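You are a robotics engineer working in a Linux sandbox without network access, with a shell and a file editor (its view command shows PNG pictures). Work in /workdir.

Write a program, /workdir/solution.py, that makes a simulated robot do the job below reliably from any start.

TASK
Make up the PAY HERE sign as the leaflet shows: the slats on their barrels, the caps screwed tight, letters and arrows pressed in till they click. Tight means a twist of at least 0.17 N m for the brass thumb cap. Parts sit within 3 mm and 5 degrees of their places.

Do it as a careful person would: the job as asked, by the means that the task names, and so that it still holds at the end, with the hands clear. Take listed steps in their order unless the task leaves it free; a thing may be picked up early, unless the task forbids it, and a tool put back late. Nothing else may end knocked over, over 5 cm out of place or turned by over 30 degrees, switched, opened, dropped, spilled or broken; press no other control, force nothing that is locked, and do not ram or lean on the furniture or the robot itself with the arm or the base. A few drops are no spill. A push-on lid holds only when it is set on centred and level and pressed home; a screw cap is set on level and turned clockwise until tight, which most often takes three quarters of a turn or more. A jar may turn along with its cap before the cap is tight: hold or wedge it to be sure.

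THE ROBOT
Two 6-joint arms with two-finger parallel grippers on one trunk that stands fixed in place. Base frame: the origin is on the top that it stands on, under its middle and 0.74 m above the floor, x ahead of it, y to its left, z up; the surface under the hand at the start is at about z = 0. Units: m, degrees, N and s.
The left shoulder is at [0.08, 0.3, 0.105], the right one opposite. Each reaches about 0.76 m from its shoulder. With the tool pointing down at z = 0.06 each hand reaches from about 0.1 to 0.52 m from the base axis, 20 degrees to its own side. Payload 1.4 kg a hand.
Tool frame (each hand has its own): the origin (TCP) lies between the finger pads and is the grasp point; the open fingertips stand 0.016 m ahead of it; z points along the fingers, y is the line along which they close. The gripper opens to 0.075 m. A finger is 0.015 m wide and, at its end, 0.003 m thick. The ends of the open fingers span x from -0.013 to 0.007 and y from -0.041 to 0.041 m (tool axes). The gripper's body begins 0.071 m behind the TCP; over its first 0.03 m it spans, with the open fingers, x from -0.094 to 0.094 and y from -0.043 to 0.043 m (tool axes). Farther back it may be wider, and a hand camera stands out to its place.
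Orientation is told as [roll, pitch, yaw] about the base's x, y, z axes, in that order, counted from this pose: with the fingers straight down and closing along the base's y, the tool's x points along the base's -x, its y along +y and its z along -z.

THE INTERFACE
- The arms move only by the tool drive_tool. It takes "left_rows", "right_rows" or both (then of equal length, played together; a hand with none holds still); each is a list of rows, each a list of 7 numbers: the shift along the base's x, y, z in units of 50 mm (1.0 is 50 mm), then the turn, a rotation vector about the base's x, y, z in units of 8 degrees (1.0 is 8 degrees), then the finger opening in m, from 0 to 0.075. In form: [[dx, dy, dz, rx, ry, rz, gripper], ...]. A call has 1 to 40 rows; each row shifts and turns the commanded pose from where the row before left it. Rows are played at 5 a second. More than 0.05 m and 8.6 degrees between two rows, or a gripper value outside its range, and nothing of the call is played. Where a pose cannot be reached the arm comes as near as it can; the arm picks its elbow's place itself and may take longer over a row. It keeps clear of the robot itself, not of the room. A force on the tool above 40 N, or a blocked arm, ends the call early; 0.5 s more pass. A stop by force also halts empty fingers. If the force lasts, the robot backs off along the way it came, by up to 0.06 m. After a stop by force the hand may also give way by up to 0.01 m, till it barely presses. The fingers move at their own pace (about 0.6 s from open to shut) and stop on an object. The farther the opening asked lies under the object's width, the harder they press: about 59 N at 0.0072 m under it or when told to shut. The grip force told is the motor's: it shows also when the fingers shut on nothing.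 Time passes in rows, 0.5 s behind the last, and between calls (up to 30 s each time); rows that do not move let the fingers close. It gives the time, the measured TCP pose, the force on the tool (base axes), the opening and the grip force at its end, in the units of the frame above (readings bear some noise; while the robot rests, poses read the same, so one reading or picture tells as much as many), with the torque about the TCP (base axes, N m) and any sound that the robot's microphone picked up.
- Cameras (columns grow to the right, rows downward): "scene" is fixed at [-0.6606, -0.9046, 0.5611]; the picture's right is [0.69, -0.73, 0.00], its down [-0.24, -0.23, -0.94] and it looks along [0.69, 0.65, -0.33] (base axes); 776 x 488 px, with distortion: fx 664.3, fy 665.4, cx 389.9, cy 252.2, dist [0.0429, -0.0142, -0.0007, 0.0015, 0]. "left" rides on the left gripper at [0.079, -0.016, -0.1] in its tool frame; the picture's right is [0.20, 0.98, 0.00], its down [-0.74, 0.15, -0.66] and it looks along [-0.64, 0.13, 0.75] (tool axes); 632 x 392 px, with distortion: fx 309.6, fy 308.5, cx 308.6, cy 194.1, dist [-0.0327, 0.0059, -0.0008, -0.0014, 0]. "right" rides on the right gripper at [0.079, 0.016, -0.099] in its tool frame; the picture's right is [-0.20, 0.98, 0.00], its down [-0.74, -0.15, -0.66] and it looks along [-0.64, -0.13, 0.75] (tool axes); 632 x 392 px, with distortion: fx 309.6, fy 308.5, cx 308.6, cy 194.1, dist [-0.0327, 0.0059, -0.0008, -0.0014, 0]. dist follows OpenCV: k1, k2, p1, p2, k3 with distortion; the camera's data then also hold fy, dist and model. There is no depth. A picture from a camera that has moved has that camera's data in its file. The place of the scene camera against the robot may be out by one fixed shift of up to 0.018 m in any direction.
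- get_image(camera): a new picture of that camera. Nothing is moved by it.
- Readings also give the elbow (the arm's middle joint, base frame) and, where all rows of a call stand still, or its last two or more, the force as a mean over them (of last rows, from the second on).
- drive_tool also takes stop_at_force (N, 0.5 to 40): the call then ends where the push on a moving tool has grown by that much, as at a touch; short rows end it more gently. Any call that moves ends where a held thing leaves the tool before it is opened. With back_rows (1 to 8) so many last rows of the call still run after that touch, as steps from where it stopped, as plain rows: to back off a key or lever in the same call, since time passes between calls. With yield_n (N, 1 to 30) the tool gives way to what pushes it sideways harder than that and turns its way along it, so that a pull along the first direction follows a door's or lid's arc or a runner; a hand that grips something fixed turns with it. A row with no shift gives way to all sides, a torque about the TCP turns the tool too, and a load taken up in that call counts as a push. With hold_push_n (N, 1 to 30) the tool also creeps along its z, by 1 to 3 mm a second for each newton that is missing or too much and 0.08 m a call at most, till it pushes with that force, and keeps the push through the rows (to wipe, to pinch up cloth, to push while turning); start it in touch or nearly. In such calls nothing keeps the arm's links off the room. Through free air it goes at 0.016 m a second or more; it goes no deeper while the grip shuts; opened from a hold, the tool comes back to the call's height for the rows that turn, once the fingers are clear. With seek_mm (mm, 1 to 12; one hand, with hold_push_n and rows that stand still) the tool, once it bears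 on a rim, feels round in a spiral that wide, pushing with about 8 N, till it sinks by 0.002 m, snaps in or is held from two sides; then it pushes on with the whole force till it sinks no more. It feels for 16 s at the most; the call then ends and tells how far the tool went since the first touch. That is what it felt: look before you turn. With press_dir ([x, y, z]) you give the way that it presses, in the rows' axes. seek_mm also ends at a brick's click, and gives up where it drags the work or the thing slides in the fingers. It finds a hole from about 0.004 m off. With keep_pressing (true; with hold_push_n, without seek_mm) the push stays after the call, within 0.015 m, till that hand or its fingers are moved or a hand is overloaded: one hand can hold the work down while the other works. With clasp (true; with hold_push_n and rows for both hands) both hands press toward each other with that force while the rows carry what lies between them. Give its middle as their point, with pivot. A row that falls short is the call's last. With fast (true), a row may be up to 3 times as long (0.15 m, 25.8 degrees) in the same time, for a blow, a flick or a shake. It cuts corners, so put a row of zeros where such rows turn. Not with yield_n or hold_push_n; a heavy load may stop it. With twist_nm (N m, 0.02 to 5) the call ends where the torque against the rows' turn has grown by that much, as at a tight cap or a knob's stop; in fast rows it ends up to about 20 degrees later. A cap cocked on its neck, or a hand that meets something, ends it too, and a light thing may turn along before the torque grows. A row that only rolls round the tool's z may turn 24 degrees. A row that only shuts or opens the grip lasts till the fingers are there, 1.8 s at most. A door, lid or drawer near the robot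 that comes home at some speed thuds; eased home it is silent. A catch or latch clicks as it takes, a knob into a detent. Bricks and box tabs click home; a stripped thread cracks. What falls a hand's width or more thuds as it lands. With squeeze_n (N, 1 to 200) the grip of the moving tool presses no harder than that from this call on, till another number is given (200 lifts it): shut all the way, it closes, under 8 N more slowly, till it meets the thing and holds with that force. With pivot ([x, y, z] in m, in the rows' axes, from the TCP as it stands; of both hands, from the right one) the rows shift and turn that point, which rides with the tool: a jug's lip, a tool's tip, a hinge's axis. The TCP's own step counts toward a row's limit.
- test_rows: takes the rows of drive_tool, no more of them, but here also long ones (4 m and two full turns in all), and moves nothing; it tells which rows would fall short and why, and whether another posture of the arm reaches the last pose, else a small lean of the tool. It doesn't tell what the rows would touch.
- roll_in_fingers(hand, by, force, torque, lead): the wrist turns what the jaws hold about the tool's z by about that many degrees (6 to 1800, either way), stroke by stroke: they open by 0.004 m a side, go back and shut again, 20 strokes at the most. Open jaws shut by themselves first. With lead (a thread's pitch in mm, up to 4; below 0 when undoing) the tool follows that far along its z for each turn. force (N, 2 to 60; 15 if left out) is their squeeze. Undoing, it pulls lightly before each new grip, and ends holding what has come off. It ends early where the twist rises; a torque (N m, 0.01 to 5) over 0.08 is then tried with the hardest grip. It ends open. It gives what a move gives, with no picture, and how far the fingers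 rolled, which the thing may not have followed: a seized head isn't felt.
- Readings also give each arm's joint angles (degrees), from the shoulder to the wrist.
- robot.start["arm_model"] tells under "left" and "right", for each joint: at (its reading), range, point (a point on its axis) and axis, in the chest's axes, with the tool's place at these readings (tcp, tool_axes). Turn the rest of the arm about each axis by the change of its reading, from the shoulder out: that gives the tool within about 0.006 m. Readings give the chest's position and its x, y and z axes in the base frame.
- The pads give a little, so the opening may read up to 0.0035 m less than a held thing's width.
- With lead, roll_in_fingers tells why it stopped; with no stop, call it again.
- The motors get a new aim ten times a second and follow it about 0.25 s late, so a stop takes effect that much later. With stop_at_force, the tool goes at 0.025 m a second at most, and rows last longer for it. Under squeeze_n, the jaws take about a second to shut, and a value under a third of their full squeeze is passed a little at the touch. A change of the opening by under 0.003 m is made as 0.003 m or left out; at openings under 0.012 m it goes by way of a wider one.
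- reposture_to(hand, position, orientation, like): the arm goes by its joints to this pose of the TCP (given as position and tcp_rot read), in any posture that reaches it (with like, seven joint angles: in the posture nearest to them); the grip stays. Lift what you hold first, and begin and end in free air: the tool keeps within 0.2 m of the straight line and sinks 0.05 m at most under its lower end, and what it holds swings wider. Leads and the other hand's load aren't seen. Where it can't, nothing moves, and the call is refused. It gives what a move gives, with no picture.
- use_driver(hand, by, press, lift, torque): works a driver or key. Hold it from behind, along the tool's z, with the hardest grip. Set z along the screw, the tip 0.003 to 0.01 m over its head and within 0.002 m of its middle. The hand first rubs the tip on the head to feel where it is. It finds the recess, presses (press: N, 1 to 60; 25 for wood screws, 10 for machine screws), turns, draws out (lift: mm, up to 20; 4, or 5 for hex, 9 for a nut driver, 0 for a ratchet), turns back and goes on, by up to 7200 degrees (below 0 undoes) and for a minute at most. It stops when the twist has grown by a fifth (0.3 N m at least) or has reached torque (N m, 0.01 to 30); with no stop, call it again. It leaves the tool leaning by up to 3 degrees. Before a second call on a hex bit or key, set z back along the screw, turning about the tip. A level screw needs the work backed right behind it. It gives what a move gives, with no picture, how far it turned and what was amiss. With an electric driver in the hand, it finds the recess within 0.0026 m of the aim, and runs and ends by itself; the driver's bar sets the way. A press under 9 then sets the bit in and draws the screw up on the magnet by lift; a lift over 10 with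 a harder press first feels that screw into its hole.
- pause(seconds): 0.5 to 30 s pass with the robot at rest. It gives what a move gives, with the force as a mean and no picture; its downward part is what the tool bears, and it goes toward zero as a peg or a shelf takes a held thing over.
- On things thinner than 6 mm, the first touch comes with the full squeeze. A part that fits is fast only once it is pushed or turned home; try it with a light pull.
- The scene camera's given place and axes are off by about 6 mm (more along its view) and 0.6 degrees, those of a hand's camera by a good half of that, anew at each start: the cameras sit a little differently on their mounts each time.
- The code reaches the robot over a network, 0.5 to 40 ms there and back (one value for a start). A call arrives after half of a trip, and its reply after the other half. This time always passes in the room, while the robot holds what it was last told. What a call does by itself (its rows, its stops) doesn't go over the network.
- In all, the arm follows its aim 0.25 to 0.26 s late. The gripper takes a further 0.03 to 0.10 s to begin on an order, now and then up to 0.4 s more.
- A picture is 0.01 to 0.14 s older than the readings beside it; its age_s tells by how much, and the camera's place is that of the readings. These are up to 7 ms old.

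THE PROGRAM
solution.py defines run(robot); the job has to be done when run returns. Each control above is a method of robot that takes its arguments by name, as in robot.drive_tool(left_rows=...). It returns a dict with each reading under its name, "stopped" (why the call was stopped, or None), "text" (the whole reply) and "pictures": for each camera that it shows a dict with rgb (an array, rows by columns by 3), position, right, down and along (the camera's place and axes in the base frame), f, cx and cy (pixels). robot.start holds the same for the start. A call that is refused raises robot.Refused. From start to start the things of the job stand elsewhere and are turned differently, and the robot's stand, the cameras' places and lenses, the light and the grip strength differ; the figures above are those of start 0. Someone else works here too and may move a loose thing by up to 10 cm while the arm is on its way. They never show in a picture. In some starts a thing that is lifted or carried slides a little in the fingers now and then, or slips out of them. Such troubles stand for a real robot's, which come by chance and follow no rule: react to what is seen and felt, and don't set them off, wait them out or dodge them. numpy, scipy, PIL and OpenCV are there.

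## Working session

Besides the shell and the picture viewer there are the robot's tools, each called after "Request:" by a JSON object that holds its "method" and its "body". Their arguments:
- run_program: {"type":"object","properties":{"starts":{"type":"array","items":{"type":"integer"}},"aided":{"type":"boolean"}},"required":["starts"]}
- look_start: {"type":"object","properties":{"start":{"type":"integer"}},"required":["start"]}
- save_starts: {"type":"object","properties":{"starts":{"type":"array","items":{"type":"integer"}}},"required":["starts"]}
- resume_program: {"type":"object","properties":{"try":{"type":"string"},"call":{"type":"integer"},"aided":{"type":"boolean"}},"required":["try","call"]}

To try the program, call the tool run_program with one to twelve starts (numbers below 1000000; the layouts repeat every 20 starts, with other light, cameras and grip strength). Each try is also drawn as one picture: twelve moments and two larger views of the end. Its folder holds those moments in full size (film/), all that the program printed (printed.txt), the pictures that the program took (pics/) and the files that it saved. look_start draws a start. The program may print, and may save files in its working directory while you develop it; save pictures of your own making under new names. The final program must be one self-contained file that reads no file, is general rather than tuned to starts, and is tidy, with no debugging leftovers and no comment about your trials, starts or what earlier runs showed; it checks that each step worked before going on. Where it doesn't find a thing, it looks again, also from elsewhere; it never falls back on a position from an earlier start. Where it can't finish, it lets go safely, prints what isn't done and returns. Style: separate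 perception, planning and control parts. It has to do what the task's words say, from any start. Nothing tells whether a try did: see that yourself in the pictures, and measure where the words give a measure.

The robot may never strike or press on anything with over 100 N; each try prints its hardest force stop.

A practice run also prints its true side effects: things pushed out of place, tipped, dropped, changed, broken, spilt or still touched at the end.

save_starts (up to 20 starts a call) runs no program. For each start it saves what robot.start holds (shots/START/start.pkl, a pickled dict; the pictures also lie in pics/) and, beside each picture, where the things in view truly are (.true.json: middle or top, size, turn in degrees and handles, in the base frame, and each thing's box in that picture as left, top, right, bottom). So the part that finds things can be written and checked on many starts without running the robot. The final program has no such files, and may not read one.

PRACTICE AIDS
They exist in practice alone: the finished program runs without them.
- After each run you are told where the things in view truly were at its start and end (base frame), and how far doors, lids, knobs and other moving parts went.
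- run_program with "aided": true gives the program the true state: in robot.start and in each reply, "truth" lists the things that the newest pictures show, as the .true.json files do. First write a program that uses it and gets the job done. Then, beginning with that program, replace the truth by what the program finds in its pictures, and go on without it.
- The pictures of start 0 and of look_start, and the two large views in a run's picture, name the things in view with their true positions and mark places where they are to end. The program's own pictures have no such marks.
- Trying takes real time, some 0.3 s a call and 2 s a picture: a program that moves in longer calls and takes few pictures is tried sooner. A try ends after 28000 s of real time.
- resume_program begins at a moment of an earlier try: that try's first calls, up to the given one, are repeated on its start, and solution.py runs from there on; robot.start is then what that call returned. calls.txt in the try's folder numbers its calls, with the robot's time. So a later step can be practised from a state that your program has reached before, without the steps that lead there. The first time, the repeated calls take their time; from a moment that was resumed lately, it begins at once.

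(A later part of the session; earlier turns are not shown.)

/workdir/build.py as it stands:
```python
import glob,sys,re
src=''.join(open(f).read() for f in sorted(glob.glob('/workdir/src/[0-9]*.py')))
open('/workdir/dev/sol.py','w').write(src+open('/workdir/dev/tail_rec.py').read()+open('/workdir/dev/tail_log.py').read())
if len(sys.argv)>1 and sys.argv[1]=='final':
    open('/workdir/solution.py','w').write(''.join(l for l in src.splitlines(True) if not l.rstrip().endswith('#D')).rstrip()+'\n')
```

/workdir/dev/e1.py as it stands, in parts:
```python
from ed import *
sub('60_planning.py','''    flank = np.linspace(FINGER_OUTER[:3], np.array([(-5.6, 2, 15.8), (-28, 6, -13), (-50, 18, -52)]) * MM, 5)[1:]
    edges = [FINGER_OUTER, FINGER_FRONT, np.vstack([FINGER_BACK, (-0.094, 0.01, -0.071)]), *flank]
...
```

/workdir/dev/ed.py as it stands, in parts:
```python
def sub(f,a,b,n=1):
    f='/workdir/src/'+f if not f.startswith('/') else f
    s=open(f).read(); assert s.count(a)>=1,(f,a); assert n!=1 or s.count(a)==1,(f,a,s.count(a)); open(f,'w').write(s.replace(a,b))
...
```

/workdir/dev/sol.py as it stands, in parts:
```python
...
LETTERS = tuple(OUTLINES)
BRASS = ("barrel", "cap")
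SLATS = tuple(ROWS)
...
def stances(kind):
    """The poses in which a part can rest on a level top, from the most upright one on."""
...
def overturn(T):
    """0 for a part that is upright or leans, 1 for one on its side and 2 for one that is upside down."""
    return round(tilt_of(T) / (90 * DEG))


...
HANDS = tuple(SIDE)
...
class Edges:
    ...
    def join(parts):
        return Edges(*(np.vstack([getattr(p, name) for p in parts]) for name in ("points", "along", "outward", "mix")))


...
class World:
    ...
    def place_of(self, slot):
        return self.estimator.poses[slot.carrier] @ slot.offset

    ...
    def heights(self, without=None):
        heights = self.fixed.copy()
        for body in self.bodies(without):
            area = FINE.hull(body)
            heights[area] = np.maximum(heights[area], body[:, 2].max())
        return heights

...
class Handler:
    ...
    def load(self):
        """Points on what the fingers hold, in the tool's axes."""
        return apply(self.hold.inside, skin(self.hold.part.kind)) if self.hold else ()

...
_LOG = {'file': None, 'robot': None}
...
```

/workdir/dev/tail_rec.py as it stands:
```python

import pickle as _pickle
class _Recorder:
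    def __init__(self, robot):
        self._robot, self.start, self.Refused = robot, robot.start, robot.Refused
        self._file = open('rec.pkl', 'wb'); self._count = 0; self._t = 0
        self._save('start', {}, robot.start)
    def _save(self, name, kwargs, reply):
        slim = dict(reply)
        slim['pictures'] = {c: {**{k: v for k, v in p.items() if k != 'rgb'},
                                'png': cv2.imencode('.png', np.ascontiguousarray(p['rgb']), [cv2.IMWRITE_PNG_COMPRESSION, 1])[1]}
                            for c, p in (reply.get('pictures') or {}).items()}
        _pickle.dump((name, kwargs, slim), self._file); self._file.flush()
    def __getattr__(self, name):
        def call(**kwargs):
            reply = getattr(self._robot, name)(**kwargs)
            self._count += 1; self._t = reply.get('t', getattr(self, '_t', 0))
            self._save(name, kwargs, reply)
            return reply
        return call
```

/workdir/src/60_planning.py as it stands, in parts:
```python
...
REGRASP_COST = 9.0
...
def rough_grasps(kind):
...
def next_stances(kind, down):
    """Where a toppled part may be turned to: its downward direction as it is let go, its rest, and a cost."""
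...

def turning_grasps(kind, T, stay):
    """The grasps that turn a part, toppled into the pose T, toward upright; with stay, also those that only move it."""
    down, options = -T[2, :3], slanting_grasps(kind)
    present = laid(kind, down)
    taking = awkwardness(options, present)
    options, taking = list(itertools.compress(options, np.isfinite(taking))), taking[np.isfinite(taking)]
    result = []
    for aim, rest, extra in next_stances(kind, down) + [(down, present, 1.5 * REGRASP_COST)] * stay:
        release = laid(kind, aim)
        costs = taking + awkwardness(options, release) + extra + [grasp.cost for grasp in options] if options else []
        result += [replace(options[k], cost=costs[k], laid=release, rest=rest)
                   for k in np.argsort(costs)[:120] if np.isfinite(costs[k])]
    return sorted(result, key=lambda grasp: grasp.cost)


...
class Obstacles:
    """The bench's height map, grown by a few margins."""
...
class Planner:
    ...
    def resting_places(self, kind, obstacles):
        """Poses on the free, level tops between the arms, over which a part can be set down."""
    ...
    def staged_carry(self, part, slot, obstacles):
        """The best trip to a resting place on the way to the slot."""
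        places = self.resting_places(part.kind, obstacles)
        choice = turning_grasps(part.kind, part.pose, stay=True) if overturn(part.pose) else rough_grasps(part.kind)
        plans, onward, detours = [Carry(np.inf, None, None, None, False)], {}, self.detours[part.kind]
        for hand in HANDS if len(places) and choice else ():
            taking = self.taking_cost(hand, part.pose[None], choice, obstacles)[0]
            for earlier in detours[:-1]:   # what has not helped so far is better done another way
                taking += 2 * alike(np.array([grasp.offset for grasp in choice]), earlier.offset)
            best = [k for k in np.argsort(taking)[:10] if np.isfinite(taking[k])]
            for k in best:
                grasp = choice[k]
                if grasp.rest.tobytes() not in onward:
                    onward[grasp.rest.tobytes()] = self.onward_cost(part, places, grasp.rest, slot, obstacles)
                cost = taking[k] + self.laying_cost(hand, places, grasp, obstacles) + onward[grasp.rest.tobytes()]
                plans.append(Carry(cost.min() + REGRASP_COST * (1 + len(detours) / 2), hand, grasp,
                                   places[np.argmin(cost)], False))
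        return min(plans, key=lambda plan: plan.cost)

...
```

```bash
cd /workdir; cp tmp/final_021.py solution.py; for s in 1 2 3 4; do echo "=== $s"; grep -E 'DROP|STATE|PLAN|SETBACK|LOST|END' runs/024_start$s/log.txt | cut -c1-150; done
```

```text
=== 1
c68 t101 DROP Y turned 0.06 [ 295.3 -267.6   61.2]
c71 t106 STATE missing set() [('Y', 180, -42, 0.91)]
c71 t106 PLAN Y [ 271.9 -274.6   -1.2] slot 0 right cost 48.07 STAGED tilt 180.00 w 49.96 TURN 180.00 180.00
c92 t147 STATE missing set() [('Y', 180, 178, 0.9)]
c92 t147 PLAN Y [ 268.2 -277.4   -1.2] slot 0 left cost 45.00 STAGED tilt 140.00 w 10.30 TURN 180.00 93.00
c112 t190 SETBACK the Y is not where it was
c117 t204 STATE missing set() [('Y', 18, 172, 0.98)]
c133 t237 DROP A turned 0.06 [391.  169.   73.9]
c136 t240 STATE missing set() [('A', 162, 46, 0.94)]
c136 t240 PLAN A [455.3 147.   -3.3] slot 0 left cost 125.88 STAGED tilt 150.00 w 23.51 TURN 161.89 99.00
c138 t262 SETBACK the A is not where it was
c140 t272 STATE missing set() [('A', 180, 1, 0.94)]
c140 t272 PLAN A [450.7 149.7  -1. ] slot 0 left cost 48.83 STAGED tilt 180.00 w 50.61 TURN 180.00 180.00
c162 t312 STATE missing set() [('A', 180, 137, 0.9)]
c162 t312 PLAN A [388.7 161.   16.4] slot 0 right cost 50.34 STAGED tilt 140.00 w 47.45 TURN 180.00 99.00
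c186 t372 SETBACK the A is not where it was
c188 t384 STATE missing set() [('A', 17, -168, 1.0)]
c201 t406 DROP Y turned 0.06 [240.4 213.3  89.9]
c204 t413 STATE missing set() [('Y', 2, 84, 0.94)]
c219 t474 DROP A turned 0.06 [156.1  14.4  57.1]
c222 t483 STATE missing set() [('A', 0, -169, 0.92)]
c224 t494 SETBACK in drop the Y is not where it was
c241 t521 DROP E turned 0.06 [366.   94.6  92.8]
c244 t528 STATE missing set() [('E', 1, -138, 0.99), ('E', 90, -180, 0.76)]
c244 t528 PLAN E [367.4  81.2  27.2] slot 0 left cost 18.57 STAGED tilt 55.00 w 44.00 TURN 90.00 20.25
c264 t568 SETBACK the E is not where it was
c266 t575 STATE missing set() [('E', 1, -138, 0.99), ('E', 25, 155, 0.9)]
c267 t580 END
=== 2
c68 t96 DROP Y turned 0.06 [436.9 400.3  80.1]
c72 t107 STATE missing set() [('Y', 156, 109, 0.77)]
c72 t107 PLAN Y [492.5 447.2   0.5] slot 0 left cost 39.26 STAGED tilt 150.00 w 10.30 TURN 156.41 99.00
c74 t126 SETBACK the Y is not where it was
c76 t132 STATE missing set() [('Y', 180, 47, 0.77)]
c76 t132 PLAN Y [489.1 443.2  -2.3] slot 0 left cost 51.90 STAGED tilt 180.00 w 32.99 TURN 180.00 180.00
c98 t166 STATE missing set() [('Y', 180, 36, 0.9)]
c98 t166 PLAN Y [390.6 234.3  16.9] slot 0 right cost 45.38 STAGED tilt 135.00 w 10.30 TURN 180.00 93.00
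c122 t220 STATE missing set() [('Y', 90, 90, 0.9)]
c122 t220 PLAN Y [348.2 122.3  39.2] slot 0 left cost 28.53 STAGED tilt 55.00 w 10.30 TURN 90.00 24.30
c145 t265 STATE missing set() [('Y', 11, 134, 0.9)]
c161 t298 DROP A turned 0.06 [165.6 206.9  66.7]
c164 t303 STATE missing set() [('A', 180, 156, 0.93)]
c164 t303 PLAN A [164.3 239.2   2.2] slot 0 right cost 45.99 STAGED tilt 140.00 w 47.45 TURN 180.00 99.00
c173 t343 SETBACK something is in the way
c179 t353 STATE missing set() [('A', 1, 41, 0.96)]
c194 t384 DROP Y turned 0.06 [ 165.6 -164.1   72.8]
c197 t393 STATE missing set() [('Y', 16, 161, 0.86)]
c199 t404 SETBACK in drop the A is not where it was
c218 t432 DROP Y turned 0.06 [ 371.9 -356.1   66.3]
c221 t438 STATE missing set() [('Y', 17, 165, 1.0)]
c238 t474 DROP H turned 0.06 [ 296.1 -130.    75.2]
c241 t479 STATE missing set() [('H', 180, -110, 0.9)]
c241 t479 PLAN H [ 298.9 -255.    -4.5] slot 0 right cost 44.99 STAGED tilt 180.00 w 54.75 TURN 180.00 180.00
c260 t524 STATE missing set() [('H', 180, 54, 0.9)]
c260 t524 PLAN H [ 290.5 -239.9   -1.6] slot 0 left cost 41.52 STAGED tilt 140.00 w 44.00 TURN 180.00 93.00
c284 t573 STATE missing set() [('H', 90, 180, 0.9)]
c284 t573 PLAN H [308.   34.4  35.8] slot 0 right cost 27.08 STAGED tilt 55.00 w 44.00 TURN 89.96 23.85
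c306 t620 SETBACK the H is not where it was
c308 t625 STATE missing set() [('H', 19, 32, 0.9)]
c309 t628 END
=== 3
c66 t94 DROP Y turned 0.06 [ 310.8 -134.1   92.4]
c69 t102 STATE missing set() [('Y', 90, -163, 0.95)]
c69 t102 PLAN Y [ 281.7 -183.1   28.5] slot 0 right cost 25.36 STAGED tilt 60.00 w 47.32 TURN 89.97 19.80
c96 t161 STATE missing set() [('Y', 18, 165, 1.0)]
c111 t190 DROP A turned 0.06 [395.2 201.1  77.2]
c116 t208 STATE missing set() [('A', 165, 54, 0.95)]
c116 t208 PLAN A [522.5 207.8  -2.6] slot 0 left cost 49.87 STAGED tilt 170.00 w 42.21 TURN 165.35 165.35
c118 t214 SETBACK the A is not where it was
c123 t231 STATE missing set() [('A', 180, 122, 0.92)]
c123 t231 PLAN A [520.9 205.   -1.2] slot 0 left cost 51.28 STAGED tilt 170.00 w 44.00 TURN 180.00 180.00
c146 t277 STATE missing set() [('A', 180, 105, 0.9)]
c146 t277 PLAN A [269.8  -3.4  17.8] slot 0 left cost 53.55 STAGED tilt 180.00 w 44.00 TURN 180.00 180.00
c169 t309 STATE missing set() [('A', 180, 19, 0.9)]
c169 t309 PLAN A [271.6  -2.9  17.9] slot 0 left cost 58.23 STAGED tilt 180.00 w 44.00 TURN 180.00 180.00
c190 t335 STATE missing set() [('A', 180, 71, 0.9)]
c190 t335 PLAN A [211.6 -22.3  17.9] slot 0 right cost 62.36 STAGED tilt 180.00 w 50.61 TURN 180.00 180.00
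c211 t370 STATE missing set() [('A', 180, 129, 0.9)]
c211 t370 PLAN A [ 210.4 -142.6   17.2] slot 0 right cost 66.62 STAGED tilt 180.00 w 50.61 TURN 180.00 180.00
c230 t399 STATE missing set() [('A', 180, -97, 0.9)]
c230 t399 PLAN A [ 211.1 -137.8   17.1] slot 0 right cost 71.12 STAGED tilt 180.00 w 50.61 TURN 180.00 180.00
c262 t446 DROP Y turned 0.06 [224.6 -49.   83.5]
c265 t453 STATE missing set() [('Y', 90, -163, 0.89)]
c265 t453 PLAN Y [225.7 -69.6  24.7] slot 0 left cost 28.08 STAGED tilt 55.00 w 46.27 TURN 90.00 19.80
c288 t493 STATE missing set() [('Y', 18, 169, 0.9)]
c291 t500 SETBACK in drop the A is not where it was
c308 t529 DROP Y turned 0.06 [372.8 243.1  82.3]
c317 t580 STATE missing set() [('Y', 158, -160, 0.87)]
c317 t580 PLAN Y [422.8 240.9  -1.1] slot 0 left cost 51.27 STAGED tilt 155.00 w 49.72 TURN 158.09 158.09
c338 t618 SETBACK the Y is not where it was
c340 t626 STATE missing set() [('Y', 137, -17, 0.9)]
c340 t626 PLAN Y [248.9  70.2   6.1] slot 0 right cost 49.80 STAGED tilt 115.00 w 47.32 TURN 137.32 93.00
c356 t665 SETBACK the part slipped out of the fingers
c361 t675 STATE missing set() [('Y', 90, -17, 0.76)]
c361 t675 PLAN Y [237.3 -27.2  28.4] slot 0 right cost 43.03 STAGED tilt 50.00 w 47.32 TURN 90.00 13.95
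c384 t721 STATE missing set() [('Y', 17, 164, 1.0)]
c401 t753 DROP P turned 0.06 [385.5 103.9  73.8]
c406 t769 STATE missing set() [('P', 90, 180, 0.91)]
c406 t769 PLAN P [380.1 108.7  24.5] slot 0 left cost 18.39 STAGED tilt 55.00 w 27.30 TURN 90.00 21.60
c410 t786 SETBACK the P is not where it was
c415 t798 STATE missing set() [('P', 90, 180, 0.75)]
c415 t798 PLAN P [380.2 109.4  26.3] slot 0 right cost 18.90 STAGED tilt 55.00 w 27.30 TURN 90.00 21.60
c439 t854 SETBACK the P is not where it was
c441 t859 STATE missing set() [('P', 28, 159, 0.9)]
c442 t864 END
=== 4
c68 t97 DROP Y turned 0.06 [222.6 133.8  84.2]
c71 t100 STATE missing set() [('Y', 180, 46, 0.96)]
c71 t100 PLAN Y [210.  150.4  20.6] slot 0 left cost 48.09 STAGED tilt 180.00 w 49.96 TURN 179.98 179.98
c94 t138 STATE missing set() [('Y', 180, -178, 0.9)]
c94 t138 PLAN Y [210.6 143.5  18.1] slot 0 left cost 52.58 STAGED tilt 180.00 w 49.96 TURN 180.00 180.00
c116 t173 STATE missing set() [('Y', 180, -178, 0.9)]
c116 t173 PLAN Y [210.5 133.   17.4] slot 0 left cost 57.08 STAGED tilt 180.00 w 49.96 TURN 180.00 180.00
c138 t205 STATE missing set() [('Y', 180, 25, 0.9)]
c138 t205 PLAN Y [210.8 135.2  18.3] slot 0 left cost 61.58 STAGED tilt 180.00 w 49.96 TURN 180.00 180.00
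c158 t232 STATE missing set() [('Y', 180, 29, 0.9)]
c158 t232 PLAN Y [209.2 135.7  18.4] slot 0 left cost 66.08 STAGED tilt 180.00 w 49.96 TURN 180.00 180.00
c178 t263 STATE missing set() [('Y', 180, -35, 0.9)]
c178 t263 PLAN Y [206.4 139.8  17. ] slot 0 right cost 62.68 STAGED tilt 140.00 w 10.30 TURN 180.00 93.00
c199 t307 SETBACK the Y is not where it was
c201 t320 STATE missing set() [('Y', 17, 168, 0.71)]
c217 t350 DROP A turned 0.06 [190.  191.8  84.7]
c222 t377 STATE missing set() [('A', 90, 163, 0.77)]
c222 t377 PLAN A [171.3 214.2  28.6] slot 0 left cost 41.26 STAGED tilt 100.00 w 47.45 TURN 90.00 90.00
c242 t415 STATE missing set() [('A', 90, 163, 0.9)]
c242 t415 PLAN A [189.4 177.3  29.4] slot 0 left cost 27.23 STAGED tilt 55.00 w 47.45 TURN 90.00 18.00
c266 t462 STATE missing set() [('A', 12, -151, 0.99)]
c282 t486 DROP Y turned 0.06 [350.9 439.4  78.7]
c287 t515 STATE missing set() [('Y', 59, -163, 0.76)]
c287 t515 PLAN Y [382.  462.6  15. ] slot 0 left cost 96.45 STAGED tilt 50.00 w 46.27 TURN 59.24 19.80
c289 t541 SETBACK the Y is not where it was
c291 t549 STATE missing set() [('Y', 58, -17, 0.76)]
c291 t549 PLAN Y [378.2 458.2  15.9] slot 0 left cost 69.71 STAGED tilt 60.00 w 46.27 TURN 58.34 58.34
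c293 t556 SETBACK the Y is not where it was
c298 t584 STATE missing set() [('Y', 90, -17, 0.87)]
c298 t584 PLAN Y [376.6 455.8  32.1] slot 0 left cost 72.84 STAGED tilt 90.00 w 46.27 TURN 90.00 90.00
c300 t602 SETBACK the Y is not where it was
c302 t610 STATE missing set() [('Y', 90, -163, 0.87)]
c302 t610 PLAN Y [361.2 451.4  25.4] slot 0 left cost 50.67 STAGED tilt 55.00 w 47.32 TURN 90.00 19.80
c304 t614 SETBACK the Y is not where it was
c306 t623 STATE missing set() [('Y', 6, 177, 0.87)]
c320 t648 DROP A turned 0.06 [220.  140.5  81.8]
c323 t656 STATE missing set() [('A', 53, 163, 0.93)]
c323 t656 PLAN A [223.8 127.   34.7] slot 0 left cost 24.60 STAGED tilt 30.00 w 47.45 TURN 53.29 9.00
c345 t697 STATE missing set() [('A', 18, -169, 0.9)]
c347 t700 SETBACK in drop the Y is not where it was
c365 t732 DROP P turned 0.06 [222.2 248.3  83. ]
c368 t736 STATE missing set() [('P', 90, -41, 0.74)]
c368 t736 PLAN P [241.  253.3  26.6] slot 0 left cost 19.86 STAGED tilt 60.00 w 48.96 TURN 90.00 31.05
c386 t785 SETBACK the P is not where it was
c388 t789 STATE missing set() [('P', 26, 160, 0.9)]
c389 t794 END
```

```bash
cd /workdir/dev; cat > t35.py <<'EOF'
"""trips that the planner needs to right a toppled part, if every trip works"""
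from util import *
import pickle,sol,time
sol._LOG['file']=open('/dev/null','w')
rng=np.random.default_rng(int(sys.argv[2]))
for n in eval(sys.argv[1]):
    w=pickle.load(open(f'../tmp/w{n}.pkl','rb'))
    for k in range(3):
        for slot in w.steps[k]:
            if slot.kind in SLATS: w.estimator.poses[slot.kind]=w.place_of(slot)
            slot.done=True
    w.loose=[p for p in w.loose if p.kind not in BRASS]
    line=''; t0=time.time()
    for kind in rng.permutation(LETTERS)[:4]:
        kind=str(kind); pl=Planner(w); part=next(p for p in w.loose if p.kind==kind); keep=part.pose
        slot=next(s for s in w.slots if s.kind==kind); ob=Obstacles(w.heights(without=part))
        places=pl.resting_places(kind,ob); part.pose=places[rng.integers(len(places))]@stances(kind)[-1]; seq=[]
        for _ in range(7):
            if not overturn(part.pose): break
            c=pl.staged_carry(part,slot,ob)
            if not np.isfinite(c.cost): seq.append('none'); break
            pl.detours[kind].append(c.grasp); part.pose=c.goal@c.grasp.rest; seq.append(f'{overturn(part.pose)}({c.cost:.0f})')
        line+=f' | {kind} '+' '.join(seq); part.pose=keep
    print(n,f'{time.time()-t0:.0f}s',line,flush=True)
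EOF
echo before; (python3 t35.py "[1,4,7]" 0 > ../tmp/a1.txt & python3 t35.py "[3,9,12]" 1 > ../tmp/a2.txt; wait); cat ../tmp/a1.txt ../tmp/a2.txt
cat > e8.py <<'EOF'
from ed import *
sub('60_planning.py','''def turning_grasps(kind, T, stay):
    """The grasps that turn a part, toppled into the pose T, toward upright; with stay, also those that only move it."""''','''def turning_grasps(kind, T, stay):
    """The grasps that turn a part, toppled into the pose T, toward upright; with stay, those that only move it."""''')
sub('60_planning.py','''    for aim, rest, extra in next_stances(kind, down) + [(down, present, 1.5 * REGRASP_COST)] * stay:''','''    for aim, rest, extra in [(down, present, 1.5 * overturn(T) * REGRASP_COST)] if stay else next_stances(kind, down):''')
sub('60_planning.py','''        choice = turning_grasps(part.kind, part.pose, stay=True) if overturn(part.pose) else rough_grasps(part.kind)
''','''        choices = ([turning_grasps(part.kind, part.pose, stay) for stay in (False, True)] if overturn(part.pose) else
                   [rough_grasps(part.kind)])
''')
sub('60_planning.py','''        for hand in HANDS if len(places) and choice else ():
''','''        for hand, choice in itertools.product(HANDS, filter(None, choices)) if len(places) else ():
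''')
EOF
python3 e8.py; cd ..; python3 build.py; cd dev; echo after;  (python3 t35.py "[1,4,7]" 0 > ../tmp/a1.txt & python3 t35.py "[3,9,12]" 1 > ../tmp/a2.txt; wait); cat ../tmp/a1.txt ../tmp/a2.txt
```

```text
before
1 106s  | A 2(49) 1(50) 0(32) | H 1(39) 0(22) | Y 1(47) 0(28) | R 2(46) 2(50) 2(55) 2(59) 2(64) 2(68) 2(73)
4 138s  | Y 1(41) 0(24) | A 2(49) 2(53) 2(58) 2(63) 2(67) 2(72) 2(76) | arrow 1(43) 0(27) | R 2(46) 2(50) 2(55) 2(59) 2(64) 2(68) 2(73)
7 101s  | Y 2(49) 2(53) 2(57) 2(62) 2(66) 2(71) 2(75) | arrow 1(45) 0(27) | E 1(37) 0(23) | H 1(37) 0(22)
3 70s  | E 1(37) 0(23) | arrow 2(47) 2(50) 2(56) 2(60) 2(64) 1(61) 0(47) | P 2(46) 1(43) 0(28) | H 1(37) 0(23)
9 106s  | P 1(41) 0(24) | arrow 1(44) 0(27) | Y 2(48) 2(53) 2(57) 2(62) 2(66) 2(71) 2(75) | E 2(44) 1(40) 0(26)
12 149s  | H 2(45) 2(50) 2(55) 2(59) 2(64) 2(68) 1(64) | Y 1(41) 0(24) | P 1(42) 0(24) | R 2(46) 2(50) 2(55) 2(60) 2(64) 2(68) 1(65)
after
Still running in the background as job /tmp/bash_jobs.1000/8581f48770fd (pid 14057).
```

```bash
cat /tmp/bash_jobs.1000/8581f48770fd/stdout | tail -8; cat /tmp/bash_jobs.1000/8581f48770fd/stderr
```

```text
12 149s  | H 2(45) 2(50) 2(55) 2(59) 2(64) 2(68) 1(64) | Y 1(41) 0(24) | P 1(42) 0(24) | R 2(46) 2(50) 2(55) 2(60) 2(64) 2(68) 1(65)
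after
1 115s  | A 1(45) 0(29) | H 1(37) 0(23) | Y 1(40) 0(24) | R 1(38) 0(23)
4 113s  | Y 1(40) 0(24) | A 1(52) 0(29) | arrow 1(38) 0(24) | R 1(38) 0(23)
7 110s  | Y 1(48) 0(28) | arrow 1(39) 0(24) | E 1(35) 0(22) | H 1(37) 0(23)
3 64s  | E 1(37) 0(23) | arrow 1(42) 0(25) | P 1(38) 0(23) | H 1(37) 0(23)
9 115s  | P 1(38) 0(23) | arrow 1(41) 0(25) | Y 1(46) 0(28) | E 1(35) 0(22)
12 120s  | H 1(36) 0(23) | Y 1(40) 0(24) | P 1(42) 0(24) | R 1(43) 0(23)
```

```bash
cd /workdir; python3 build.py final; python3 dev/unused.py; awk 'length>120' solution.py; grep -n '#D\|log(\|log_fit\|checkpoint\|truth' solution.py; wc -l solution.py; cd dev; time python3 mock.py "[3]" | tail -5; cp ../solution.py ../tmp/final_025.py; rm -rf ../tmp/src_025; cp -r ../src ../tmp/src_025
```

```text
unused def run
undefined set()
1314:    return float(np.log(np.clip(contrast / (5.5 if kind in BRASS else 2), 0.4, 4))) * len(edges) / 20
2876 solution.py
3 cpu 47s sim 1345s calls 489 undone [] plans 25 search 0 []
real	0m47.773s
user	0m44.963s
sys	0m2.985s
```

Request:
{"method": "run_program", "body": {"starts": [80,81,82,83,84,85,86,87,88,89]}}

```text
start 80: the program ran to its end; ended at 1888 s after 1187 calls; force stops 0; side effects: none; picture: runs/025_start80/film.png
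truly, at the start (base frame, m): brass barrel middle [0.587, -0.324, 0.01], turned 155.0 degrees; brass barrel middle [0.485, -0.378, 0.01], turned -89.0 degrees; brass barrel middle [0.129, -0.099, 0.01], turned -27.0 degrees; brass barrel middle [0.446, -0.152, 0.01], turned -164.0 degrees; oak slat middle [0.377, 0.172, 0.006], turned -4.0 degrees; walnut slat middle [0.312, -0.312, 0.006], turned 4.0 degrees; brass thumb cap middle [0.633, -0.293, 0.007], turned 58.0 degrees; brass thumb cap middle [0.283, -0.411, 0.007], turned 156.0 degrees; brass thumb cap middle [0.238, -0.433, 0.007], turned 83.0 degrees; brass thumb cap middle [0.535, -0.41, 0.007], turned 57.0 degrees; red arrow middle [0.429, 0.457, 0.01], turned 159.0 degrees; a-shaped letter middle [0.084, 0.139, 0.009], turned -92.0 degrees; y-shaped letter middle [0.512, 0.379, 0.009], turned -151.0 degrees; red arrow middle [0.088, 0.039, 0.01], turned -44.0 degrees; h-shaped letter middle [0.47, 0.053, 0.01], turned -80.0 degrees; e-shaped letter middle [0.338, 0.495, 0.01], turned -153.0 degrees
truly, at the end (base frame, m): brass barrel middle [0.354, -0.188, 0.028], turned 158.0 degrees; oak slat middle [0.354, -0.052, 0.044], turned -90.0 degrees; walnut slat middle [0.278, -0.052, 0.044], turned -90.0 degrees; brass thumb cap middle [0.352, 0.084, 0.057], turned -127.0 degrees; brass thumb cap middle [0.278, -0.188, 0.057], turned -29.0 degrees; brass thumb cap middle [0.354, -0.188, 0.057], turned -179.0 degrees; brass thumb cap middle [0.276, 0.084, 0.057], turned -25.0 degrees; red arrow middle [0.353, 0.044, 0.052], turned -90.0 degrees; p-shaped letter middle [0.353, -0.004, 0.052], turned -90.0 degrees; a-shaped letter middle [0.354, -0.052, 0.052], turned -90.0 degrees; y-shaped letter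 middle [0.354, -0.1, 0.052], turned -89.0 degrees; red arrow middle [0.354, -0.148, 0.052], turned -89.0 degrees; h-shaped letter middle [0.277, 0.02, 0.052], turned -90.0 degrees; e-shaped letter middle [0.278, -0.124, 0.052], turned -90.0 degrees; r-shaped letter middle [0.278, -0.076, 0.052], turned -90.0 degrees; e-shaped letter middle [0.277, -0.028, 0.052], turned -89.0 degrees
Setback: the barrel is not where it was
Setback: something is in the way
Setback: the part slipped out of the fingers
The sign is made up.

start 81: the program ran to its end; ended at 1514 s after 899 calls; force stops 0; side effects: none; picture: runs/025_start81/film.png
truly, at the start (base frame, m): brass barrel middle [0.113, -0.059, 0.01], turned 168.0 degrees; brass barrel middle [0.277, -0.19, 0.01], turned -115.0 degrees; brass barrel middle [0.193, -0.24, 0.01], turned 97.0 degrees; brass barrel middle [0.394, -0.251, 0.01], turned -77.0 degrees; oak slat middle [0.366, 0.385, 0.006], turned 2.0 degrees; walnut slat middle [0.362, -0.076, 0.006], turned 1.0 degrees; brass thumb cap middle [0.46, -0.142, 0.007], turned 5.0 degrees; brass thumb cap middle [0.136, -0.119, 0.007], turned -164.0 degrees; brass thumb cap middle [0.444, 0.111, 0.007], turned -130.0 degrees; brass thumb cap middle [0.085, 0.064, 0.007], turned 13.0 degrees; red arrow middle [0.313, 0.678, 0.01], turned -111.0 degrees; p-shaped letter middle [0.534, 0.661, 0.01], turned 67.0 degrees; a-shaped letter middle [0.504, 0.557, 0.009], turned 38.0 degrees; y-shaped letter middle [0.42, 0.466, 0.014], turned -90.0 degrees; red arrow middle [0.167, 0.448, 0.01], turned -124.0 degrees; h-shaped letter middle [0.146, 0.652, 0.01], turned -157.0 degrees
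truly, at the end (base frame, m): oak slat middle [0.352, 0.147, 0.044], turned -90.0 degrees; walnut slat middle [0.277, 0.147, 0.044], turned -90.0 degrees; brass thumb cap middle [0.352, 0.011, 0.057], turned 171.0 degrees; brass thumb cap middle [0.276, 0.012, 0.057], turned -109.0 degrees; brass thumb cap middle [0.353, 0.283, 0.057], turned 149.0 degrees; brass thumb cap middle [0.277, 0.284, 0.057], turned 72.0 degrees; red arrow middle [0.352, 0.051, 0.052], turned -90.0 degrees; p-shaped letter middle [0.353, 0.195, 0.052], turned -90.0 degrees; a-shaped letter middle [0.352, 0.147, 0.052], turned -91.0 degrees; y-shaped letter middle [0.352, 0.099, 0.052], turned -91.0 degrees; red arrow middle [0.353, 0.243, 0.052], turned -90.0 degrees; h-shaped letter middle [0.277, 0.219, 0.052], turned -90.0 degrees; e-shaped letter middle [0.277, 0.171, 0.052], turned -90.0 degrees; r-shaped letter middle [0.276, 0.123, 0.052], turned -90.0 degrees; e-shaped letter middle [0.276, 0.075, 0.052], turned -90.0 degrees; letter holder middle [0.345, 0.526, 0.006], turned -90.0 degrees
Setback: the oak is not where it was
Setback: the P is not where it was
The sign is made up.

start 82: the program ran to its end; ended at 1848 s after 1143 calls; force stops 0; side effects: none; picture: runs/025_start82/film.png
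truly, at the start (base frame, m): brass barrel middle [0.438, 0.135, 0.01], turned 119.0 degrees; brass barrel middle [0.432, 0.04, 0.01], turned -41.0 degrees; brass barrel middle [0.128, -0.012, 0.01], turned 148.0 degrees; oak slat middle [0.369, 0.386, 0.006], turned 0.0 degrees; walnut slat middle [0.376, -0.108, 0.006], turned -3.0 degrees; brass thumb cap middle [0.463, -0.223, 0.007], turned 18.0 degrees; brass thumb cap middle [0.445, -0.31, 0.007], turned 112.0 degrees; brass thumb cap middle [0.195, -0.038, 0.007], turned -26.0 degrees; p-shaped letter middle [0.507, 0.623, 0.01], turned -63.0 degrees; a-shaped letter middle [0.145, 0.641, 0.009], turned -175.0 degrees; y-shaped letter middle [0.377, 0.689, 0.009], turned 95.0 degrees; red arrow middle [0.44, 0.697, 0.01], turned 170.0 degrees; h-shaped letter middle [0.175, 0.093, 0.01], turned 148.0 degrees; e-shaped letter middle [0.42, 0.526, 0.014], turned -90.0 degrees; r-shaped letter middle [0.076, 0.501, 0.01], turned -62.0 degrees; e-shaped letter middle [0.533, 0.517, 0.01], turned 34.0 degrees
truly, at the end (base frame, m): brass barrel middle [0.354, 0.015, 0.028], turned 3.0 degrees; brass barrel middle [0.278, 0.015, 0.028], turned 41.0 degrees; oak slat middle [0.354, 0.151, 0.044], turned -90.0 degrees; walnut slat middle [0.278, 0.151, 0.044], turned -90.0 degrees; brass thumb cap middle [0.277, 0.286, 0.057], turned -105.0 degrees; brass thumb cap middle [0.353, 0.015, 0.057], turned -56.0 degrees; brass thumb cap middle [0.353, 0.287, 0.057], turned 156.0 degrees; brass thumb cap middle [0.277, 0.014, 0.057], turned -40.0 degrees; red arrow middle [0.353, 0.055, 0.052], turned -91.0 degrees; p-shaped letter middle [0.354, 0.199, 0.052], turned -90.0 degrees; a-shaped letter middle [0.354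, 0.151, 0.052], turned -90.0 degrees; y-shaped letter middle [0.354, 0.103, 0.052], turned -90.0 degrees; red arrow middle [0.354, 0.247, 0.052], turned -90.0 degrees; h-shaped letter middle [0.278, 0.223, 0.052], turned -90.0 degrees; e-shaped letter middle [0.278, 0.175, 0.052], turned -91.0 degrees; r-shaped letter middle [0.278, 0.126, 0.052], turned -90.0 degrees
Setback: the arrow is not in the fingers
Setback: the arrow is not where it was
The sign is made up.

start 83: the program ran to its end; ended at 1664 s after 1020 calls; force stops 0; side effects: none; picture: runs/025_start83/film.png
truly, at the start (base frame, m): brass barrel middle [0.424, -0.597, 0.01], turned -21.0 degrees; brass barrel middle [0.307, -0.386, 0.01], turned 33.0 degrees; brass barrel middle [0.436, -0.215, 0.01], turned 102.0 degrees; brass barrel middle [0.454, -0.27, 0.01], turned 92.0 degrees; oak slat middle [0.323, 0.115, 0.006], turned 0.0 degrees; walnut slat middle [0.33, -0.326, 0.006], turned 0.0 degrees; brass thumb cap middle [0.181, -0.411, 0.007], turned -40.0 degrees; brass thumb cap middle [0.428, -0.427, 0.007], turned 112.0 degrees; brass thumb cap middle [0.032, -0.464, 0.007], turned -164.0 degrees; brass thumb cap middle [0.141, -0.273, 0.007], turned 173.0 degrees; red arrow middle [0.127, 0.066, 0.01], turned -5.0 degrees; p-shaped letter middle [0.363, 0.346, 0.014], turned -88.0 degrees; a-shaped letter middle [0.46, 0.234, 0.009], turned -160.0 degrees; y-shaped letter middle [0.334, 0.418, 0.009], turned -160.0 degrees; red arrow middle [0.464, 0.32, 0.01], turned -140.0 degrees; e-shaped letter middle [0.475, 0.404, 0.01], turned 139.0 degrees
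truly, at the end (base frame, m): brass barrel middle [0.304, 0.036, 0.028], turned 86.0 degrees; brass barrel middle [0.228, 0.036, 0.028], turned -88.0 degrees; oak slat middle [0.305, -0.1, 0.044], turned -90.0 degrees; walnut slat middle [0.229, -0.101, 0.044], turned -90.0 degrees; brass thumb cap middle [0.229, -0.236, 0.057], turned 100.0 degrees; brass thumb cap middle [0.305, -0.236, 0.057], turned 73.0 degrees; brass thumb cap middle [0.228, 0.036, 0.057], turned 12.0 degrees; brass thumb cap middle [0.304, 0.036, 0.057], turned -33.0 degrees; red arrow middle [0.305, -0.004, 0.052], turned -90.0 degrees; p-shaped letter middle [0.305, -0.052, 0.052], turned -90.0 degrees; a-shaped letter middle [0.305, -0.1, 0.052], turned -90.0 degrees; y-shaped letter middle [0.305, -0.148, 0.052], turned -91.0 degrees; red arrow middle [0.305, -0.196, 0.052], turned -89.0 degrees; h-shaped letter middle [0.229, -0.029, 0.052], turned 89.0 degrees; e-shaped letter middle [0.229, -0.173, 0.052], turned -90.0 degrees; r-shaped letter middle [0.229, -0.125, 0.052], turned -90.0 degrees
Setback: the cap is not where it was
Setback: the Y is not in its holes
The sign is made up.

start 84: the program ran to its end; ended at 1580 s after 937 calls; force stops 0; side effects: none; picture: runs/025_start84/film.png
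truly, at the start (base frame, m): brass barrel middle [0.44, -0.314, 0.01], turned -87.0 degrees; brass barrel middle [0.452, -0.012, 0.01], turned -14.0 degrees; brass barrel middle [0.39, -0.209, 0.01], turned 1.0 degrees; oak slat middle [0.328, 0.423, 0.006], turned 0.0 degrees; walnut slat middle [0.241, -0.049, 0.006], turned 174.0 degrees; brass thumb cap middle [0.047, -0.117, 0.007], turned -124.0 degrees; brass thumb cap middle [0.317, -0.301, 0.007], turned -65.0 degrees; brass thumb cap middle [0.424, 0.107, 0.007], turned 80.0 degrees; brass thumb cap middle [0.493, -0.081, 0.007], turned 120.0 degrees; red arrow middle [0.481, 0.615, 0.01], turned -179.0 degrees; p-shaped letter middle [0.392, 0.341, 0.01], turned 15.0 degrees; a-shaped letter middle [0.124, 0.589, 0.009], turned 171.0 degrees; y-shaped letter middle [0.207, 0.72, 0.009], turned -45.0 degrees; red arrow middle [0.554, 0.448, 0.01], turned -172.0 degrees; h-shaped letter middle [0.399, 0.23, 0.01], turned -102.0 degrees; e-shaped letter middle [0.355, 0.698, 0.01], turned -89.0 degrees
truly, at the end (base frame, m): brass barrel middle [0.3, 0.062, 0.028], turned 54.0 degrees; brass barrel middle [0.225, 0.062, 0.028], turned -36.0 degrees; oak slat middle [0.303, 0.197, 0.044], turned -91.0 degrees; walnut slat middle [0.226, 0.198, 0.044], turned -91.0 degrees; brass thumb cap middle [0.225, 0.062, 0.057], turned -177.0 degrees; brass thumb cap middle [0.303, 0.334, 0.057], turned 139.0 degrees; brass thumb cap middle [0.301, 0.062, 0.057], turned 137.0 degrees; brass thumb cap middle [0.227, 0.334, 0.057], turned 79.0 degrees; red arrow middle [0.304, 0.293, 0.052], turned -90.0 degrees; p-shaped letter middle [0.303, 0.245, 0.052], turned -90.0 degrees; a-shaped letter middle [0.303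, 0.197, 0.052], turned -90.0 degrees; y-shaped letter middle [0.302, 0.149, 0.052], turned -91.0 degrees; red arrow middle [0.301, 0.101, 0.052], turned -91.0 degrees; h-shaped letter middle [0.227, 0.27, 0.052], turned -92.0 degrees; e-shaped letter middle [0.225, 0.126, 0.052], turned -90.0 degrees; r-shaped letter middle [0.226, 0.173, 0.052], turned -91.0 degrees
Setback: something is in the way
Setback: the arrow is not where it was
Setback: the arrow is not where it was
Setback: something is in the way
The sign is made up.

start 85: the program ran to its end; ended at 1456 s after 873 calls; force stops 0; side effects: none; picture: runs/025_start85/film.png
truly, at the start (base frame, m): brass barrel middle [0.478, 0.215, 0.01], turned -85.0 degrees; brass barrel middle [0.463, 0.112, 0.01], turned 127.0 degrees; brass barrel middle [0.397, -0.173, 0.01], turned 76.0 degrees; brass barrel middle [0.441, 0.057, 0.01], turned 116.0 degrees; oak slat middle [0.38, 0.376, 0.006], turned 0.0 degrees; walnut slat middle [0.339, -0.078, 0.006], turned 1.0 degrees; brass thumb cap middle [0.116, -0.176, 0.007], turned 90.0 degrees; brass thumb cap middle [0.52, -0.181, 0.007], turned -41.0 degrees; brass thumb cap middle [0.494, 0.039, 0.007], turned 92.0 degrees; red arrow middle [0.414, 0.659, 0.01], turned -155.0 degrees; p-shaped letter middle [0.162, 0.564, 0.01], turned -142.0 degrees; a-shaped letter middle [0.27, 0.526, 0.014], turned -90.0 degrees; y-shaped letter middle [0.505, 0.449, 0.009], turned -150.0 degrees; red arrow middle [0.27, 0.586, 0.014], turned -90.0 degrees; h-shaped letter middle [0.458, 0.273, 0.01], turned 4.0 degrees; e-shaped letter middle [0.5, 0.611, 0.01], turned -31.0 degrees
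truly, at the end (base frame, m): brass barrel middle [0.275, 0.286, 0.028], turned 69.0 degrees; oak slat middle [0.352, 0.15, 0.044], turned -90.0 degrees; walnut slat middle [0.275, 0.15, 0.044], turned -90.0 degrees; brass thumb cap middle [0.275, 0.286, 0.057], turned 123.0 degrees; brass thumb cap middle [0.276, 0.014, 0.057], turned 155.0 degrees; brass thumb cap middle [0.352, 0.014, 0.057], turned -82.0 degrees; red arrow middle [0.352, 0.054, 0.052], turned -90.0 degrees; p-shaped letter middle [0.352, 0.199, 0.052], turned -90.0 degrees; a-shaped letter middle [0.352, 0.15, 0.052], turned -90.0 degrees; y-shaped letter middle [0.352, 0.102, 0.052], turned -90.0 degrees; h-shaped letter middle [0.275, 0.222, 0.052], turned -90.0 degrees; e-shaped letter middle [0.276, 0.078, 0.052], turned -90.0 degrees; r-shaped letter middle [0.275, 0.126, 0.052], turned -89.0 degrees; e-shaped letter middle [0.275, 0.174, 0.052], turned -89.0 degrees; letter holder middle [0.345, 0.526, 0.006], turned -90.0 degrees; sign back board middle [0.313, 0.15, 0.029], turned -90.0 degrees
Setback: the cap slipped out of the fingers
Setback: the E is not where it was
The sign is made up.

start 86: the program ran to its end; ended at 1691 s after 1087 calls; force stops 0; side effects: none; picture: runs/025_start86/film.png
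truly, at the start (base frame, m): brass barrel middle [0.245, -0.358, 0.01], turned 83.0 degrees; brass barrel middle [0.297, -0.353, 0.01], turned 47.0 degrees; brass barrel middle [0.344, -0.499, 0.01], turned -40.0 degrees; brass barrel middle [0.353, -0.422, 0.01], turned -120.0 degrees; oak slat middle [0.38, 0.176, 0.006], turned 0.0 degrees; walnut slat middle [0.275, -0.274, 0.006], turned 178.0 degrees; brass thumb cap middle [0.626, -0.301, 0.007], turned -9.0 degrees; brass thumb cap middle [0.442, -0.367, 0.007], turned -174.0 degrees; brass thumb cap middle [0.294, -0.536, 0.007], turned -106.0 degrees; brass thumb cap middle [0.466, -0.101, 0.007], turned 51.0 degrees; red arrow middle [0.145, 0.257, 0.01], turned -52.0 degrees; p-shaped letter middle [0.534, 0.434, 0.01], turned 5.0 degrees; a-shaped letter middle [0.131, 0.082, 0.009], turned -25.0 degrees; y-shaped letter middle [0.335, 0.45, 0.009], turned 81.0 degrees; red arrow middle [0.186, 0.346, 0.01], turned 112.0 degrees; h-shaped letter middle [0.494, 0.283, 0.01], turned -2.0 degrees
truly, at the end (base frame, m): brass barrel middle [0.276, -0.185, 0.028], turned -67.0 degrees; brass barrel middle [0.277, 0.087, 0.028], turned -45.0 degrees; oak slat middle [0.353, -0.05, 0.044], turned -90.0 degrees; walnut slat middle [0.277, -0.049, 0.044], turned -90.0 degrees; brass thumb cap middle [0.353, 0.087, 0.057], turned 89.0 degrees; brass thumb cap middle [0.352, -0.185, 0.057], turned 104.0 degrees; brass thumb cap middle [0.277, 0.087, 0.057], turned 143.0 degrees; brass thumb cap middle [0.276, -0.185, 0.057], turned -27.0 degrees; p-shaped letter middle [0.353, -0.001, 0.052], turned -90.0 degrees; a-shaped letter middle [0.353, -0.05, 0.052], turned -90.0 degrees; y-shaped letter middle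 [0.352, -0.098, 0.052], turned -90.0 degrees; h-shaped letter middle [0.277, 0.023, 0.052], turned 90.0 degrees; e-shaped letter middle [0.277, -0.025, 0.052], turned -90.0 degrees; r-shaped letter middle [0.276, -0.074, 0.052], turned -90.0 degrees; e-shaped letter middle [0.276, -0.121, 0.052], turned -90.0 degrees; letter holder middle [0.345, 0.326, 0.006], turned -90.0 degrees
Setback: the part slipped out of the fingers
Setback: the part slipped out of the fingers
The sign is made up.

start 87: the program ran to its end; ended at 1462 s after 863 calls; force stops 0; side effects: none; picture: runs/025_start87/film.png
truly, at the start (base frame, m): brass barrel middle [0.37, -0.22, 0.01], turned -154.0 degrees; brass barrel middle [0.121, -0.17, 0.01], turned -167.0 degrees; brass barrel middle [0.458, 0.032, 0.01], turned 120.0 degrees; brass barrel middle [0.18, -0.015, 0.01], turned 20.0 degrees; oak slat middle [0.364, 0.384, 0.006], turned -179.0 degrees; walnut slat middle [0.399, -0.065, 0.006], turned -1.0 degrees; brass thumb cap middle [0.344, -0.134, 0.007], turned 145.0 degrees; brass thumb cap middle [0.193, -0.149, 0.007], turned 82.0 degrees; brass thumb cap middle [0.47, -0.198, 0.007], turned 58.0 degrees; brass thumb cap middle [0.354, -0.359, 0.007], turned -83.0 degrees; red arrow middle [0.468, 0.212, 0.01], turned -78.0 degrees; p-shaped letter middle [0.541, 0.578, 0.01], turned 170.0 degrees; a-shaped letter middle [0.146, 0.16, 0.009], turned -118.0 degrees; y-shaped letter middle [0.42, 0.466, 0.014], turned -90.0 degrees; red arrow middle [0.115, 0.489, 0.01], turned 159.0 degrees; h-shaped letter middle [0.27, 0.466, 0.014], turned -90.0 degrees
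truly, at the end (base frame, m): oak slat middle [0.353, 0.149, 0.044], turned -90.0 degrees; walnut slat middle [0.277, 0.148, 0.044], turned -90.0 degrees; brass thumb cap middle [0.277, 0.013, 0.057], turned 164.0 degrees; brass thumb cap middle [0.276, 0.285, 0.057], turned 86.0 degrees; brass thumb cap middle [0.353, 0.013, 0.057], turned 9.0 degrees; brass thumb cap middle [0.352, 0.285, 0.057], turned -151.0 degrees; red arrow middle [0.353, 0.245, 0.052], turned -89.0 degrees; p-shaped letter middle [0.353, 0.197, 0.052], turned -90.0 degrees; a-shaped letter middle [0.353, 0.149, 0.052], turned -90.0 degrees; y-shaped letter middle [0.353, 0.101, 0.052], turned -90.0 degrees; red arrow middle [0.353, 0.053, 0.052], turned -89.0 degrees; h-shaped letter middle [0.277, 0.22, 0.052], turned -90.0 degrees; e-shaped letter middle [0.277, 0.172, 0.052], turned -90.0 degrees; r-shaped letter middle [0.277, 0.124, 0.052], turned -90.0 degrees; e-shaped letter middle [0.277, 0.076, 0.052], turned -90.0 degrees; letter holder middle [0.345, 0.526, 0.006], turned -90.0 degrees
Setback: the oak is not where it was
Setback: the part slipped out of the fingers
The sign is made up.

start 88: the program ran to its end; ended at 1804 s after 1219 calls; force stops 0; side effects: none; picture: runs/025_start88/film.png
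truly, at the start (base frame, m): brass barrel middle [0.28, -0.354, 0.01], turned -130.0 degrees; brass barrel middle [0.228, -0.339, 0.01], turned 135.0 degrees; brass barrel middle [0.153, -0.095, 0.01], turned 143.0 degrees; oak slat middle [0.38, 0.176, 0.006], turned 0.0 degrees; walnut slat middle [0.355, -0.271, 0.006], turned 3.0 degrees; brass thumb cap middle [0.155, -0.153, 0.007], turned -119.0 degrees; brass thumb cap middle [0.31, -0.564, 0.007], turned 104.0 degrees; brass thumb cap middle [0.361, -0.415, 0.007], turned -18.0 degrees; brass thumb cap middle [0.494, -0.069, 0.007], turned 83.0 degrees; red arrow middle [0.124, 0.029, 0.01], turned -153.0 degrees; p-shaped letter middle [0.448, 0.483, 0.01], turned -95.0 degrees; a-shaped letter middle [0.534, 0.284, 0.009], turned 95.0 degrees; y-shaped letter middle [0.425, 0.287, 0.014], turned -92.0 degrees; red arrow middle [0.136, 0.362, 0.01], turned -178.0 degrees; h-shaped letter middle [0.491, 0.034, 0.01], turned 34.0 degrees; e-shaped letter middle [0.536, 0.433, 0.01], turned 135.0 degrees
truly, at the end (base frame, m): brass barrel middle [0.355, 0.091, 0.028], turned 118.0 degrees; brass barrel middle [0.278, 0.091, 0.028], turned 125.0 degrees; oak slat middle [0.354, -0.045, 0.044], turned -90.0 degrees; walnut slat middle [0.278, -0.046, 0.044], turned -90.0 degrees; brass thumb cap middle [0.278, -0.182, 0.057], turned -76.0 degrees; brass thumb cap middle [0.278, 0.09, 0.057], turned -159.0 degrees; brass thumb cap middle [0.354, -0.182, 0.057], turned -81.0 degrees; brass thumb cap middle [0.354, 0.09, 0.057], turned 111.0 degrees; red arrow middle [0.354, -0.141, 0.052], turned -91.0 degrees; p-shaped letter middle [0.354, 0.003, 0.052], turned -90.0 degrees; a-shaped letter middle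 [0.354, -0.045, 0.052], turned -90.0 degrees; y-shaped letter middle [0.354, -0.093, 0.052], turned -90.0 degrees; red arrow middle [0.355, 0.051, 0.052], turned -91.0 degrees; h-shaped letter middle [0.279, 0.026, 0.052], turned 89.0 degrees; e-shaped letter middle [0.278, -0.022, 0.052], turned -91.0 degrees; r-shaped letter middle [0.278, -0.07, 0.052], turned -91.0 degrees
Setback: the walnut slipped out of the fingers
Setback: the arrow is not where it was
Setback: the E is not where it was
The sign is made up.

start 89: the program ran to its end; ended at 1780 s after 1089 calls; force stops 0; side effects: none; picture: runs/025_start89/film.png
truly, at the start (base frame, m): brass barrel middle [0.252, -0.267, 0.01], turned 171.0 degrees; brass barrel middle [0.354, -0.293, 0.01], turned 119.0 degrees; brass barrel middle [0.217, -0.131, 0.01], turned -78.0 degrees; oak slat middle [0.33, 0.426, 0.006], turned 0.0 degrees; walnut slat middle [0.32, -0.021, 0.006], turned 1.0 degrees; brass thumb cap middle [0.142, -0.219, 0.007], turned 110.0 degrees; brass thumb cap middle [0.472, -0.15, 0.007], turned -159.0 degrees; brass thumb cap middle [0.386, -0.084, 0.007], turned -78.0 degrees; brass thumb cap middle [0.428, 0.178, 0.007], turned 50.0 degrees; red arrow middle [0.295, 0.516, 0.014], turned -90.0 degrees; p-shaped letter middle [0.484, 0.511, 0.01], turned -107.0 degrees; a-shaped letter middle [0.049, 0.685, 0.009], turned 16.0 degrees; y-shaped letter middle [0.421, 0.286, 0.009], turned 4.0 degrees; red arrow middle [0.13, 0.451, 0.01], turned 150.0 degrees; h-shaped letter middle [0.056, 0.429, 0.01], turned 21.0 degrees; e-shaped letter middle [0.44, 0.668, 0.01], turned -1.0 degrees
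truly, at the end (base frame, m): oak slat middle [0.302, 0.197, 0.044], turned -91.0 degrees; walnut slat middle [0.226, 0.197, 0.044], turned -90.0 degrees; brass thumb cap middle [0.301, 0.061, 0.057], turned 66.0 degrees; brass thumb cap middle [0.225, 0.061, 0.057], turned 103.0 degrees; a-shaped letter middle [0.302, 0.197, 0.052], turned -91.0 degrees; y-shaped letter middle [0.301, 0.149, 0.052], turned -91.0 degrees; red arrow middle [0.301, 0.101, 0.052], turned -90.0 degrees; h-shaped letter middle [0.227, 0.269, 0.052], turned -91.0 degrees; e-shaped letter middle [0.226, 0.125, 0.052], turned -90.0 degrees; r-shaped letter middle [0.226, 0.172, 0.052], turned -90.0 degrees; e-shaped letter middle [0.226, 0.221, 0.052], turned -90.0 degrees; letter holder middle [0.295, 0.576, 0.006], turned -90.0 degrees; sign back board middle [0.264, 0.197, 0.029], turned -90.0 degrees
Setback: the barrel is not where it was
The sign is made up.
```

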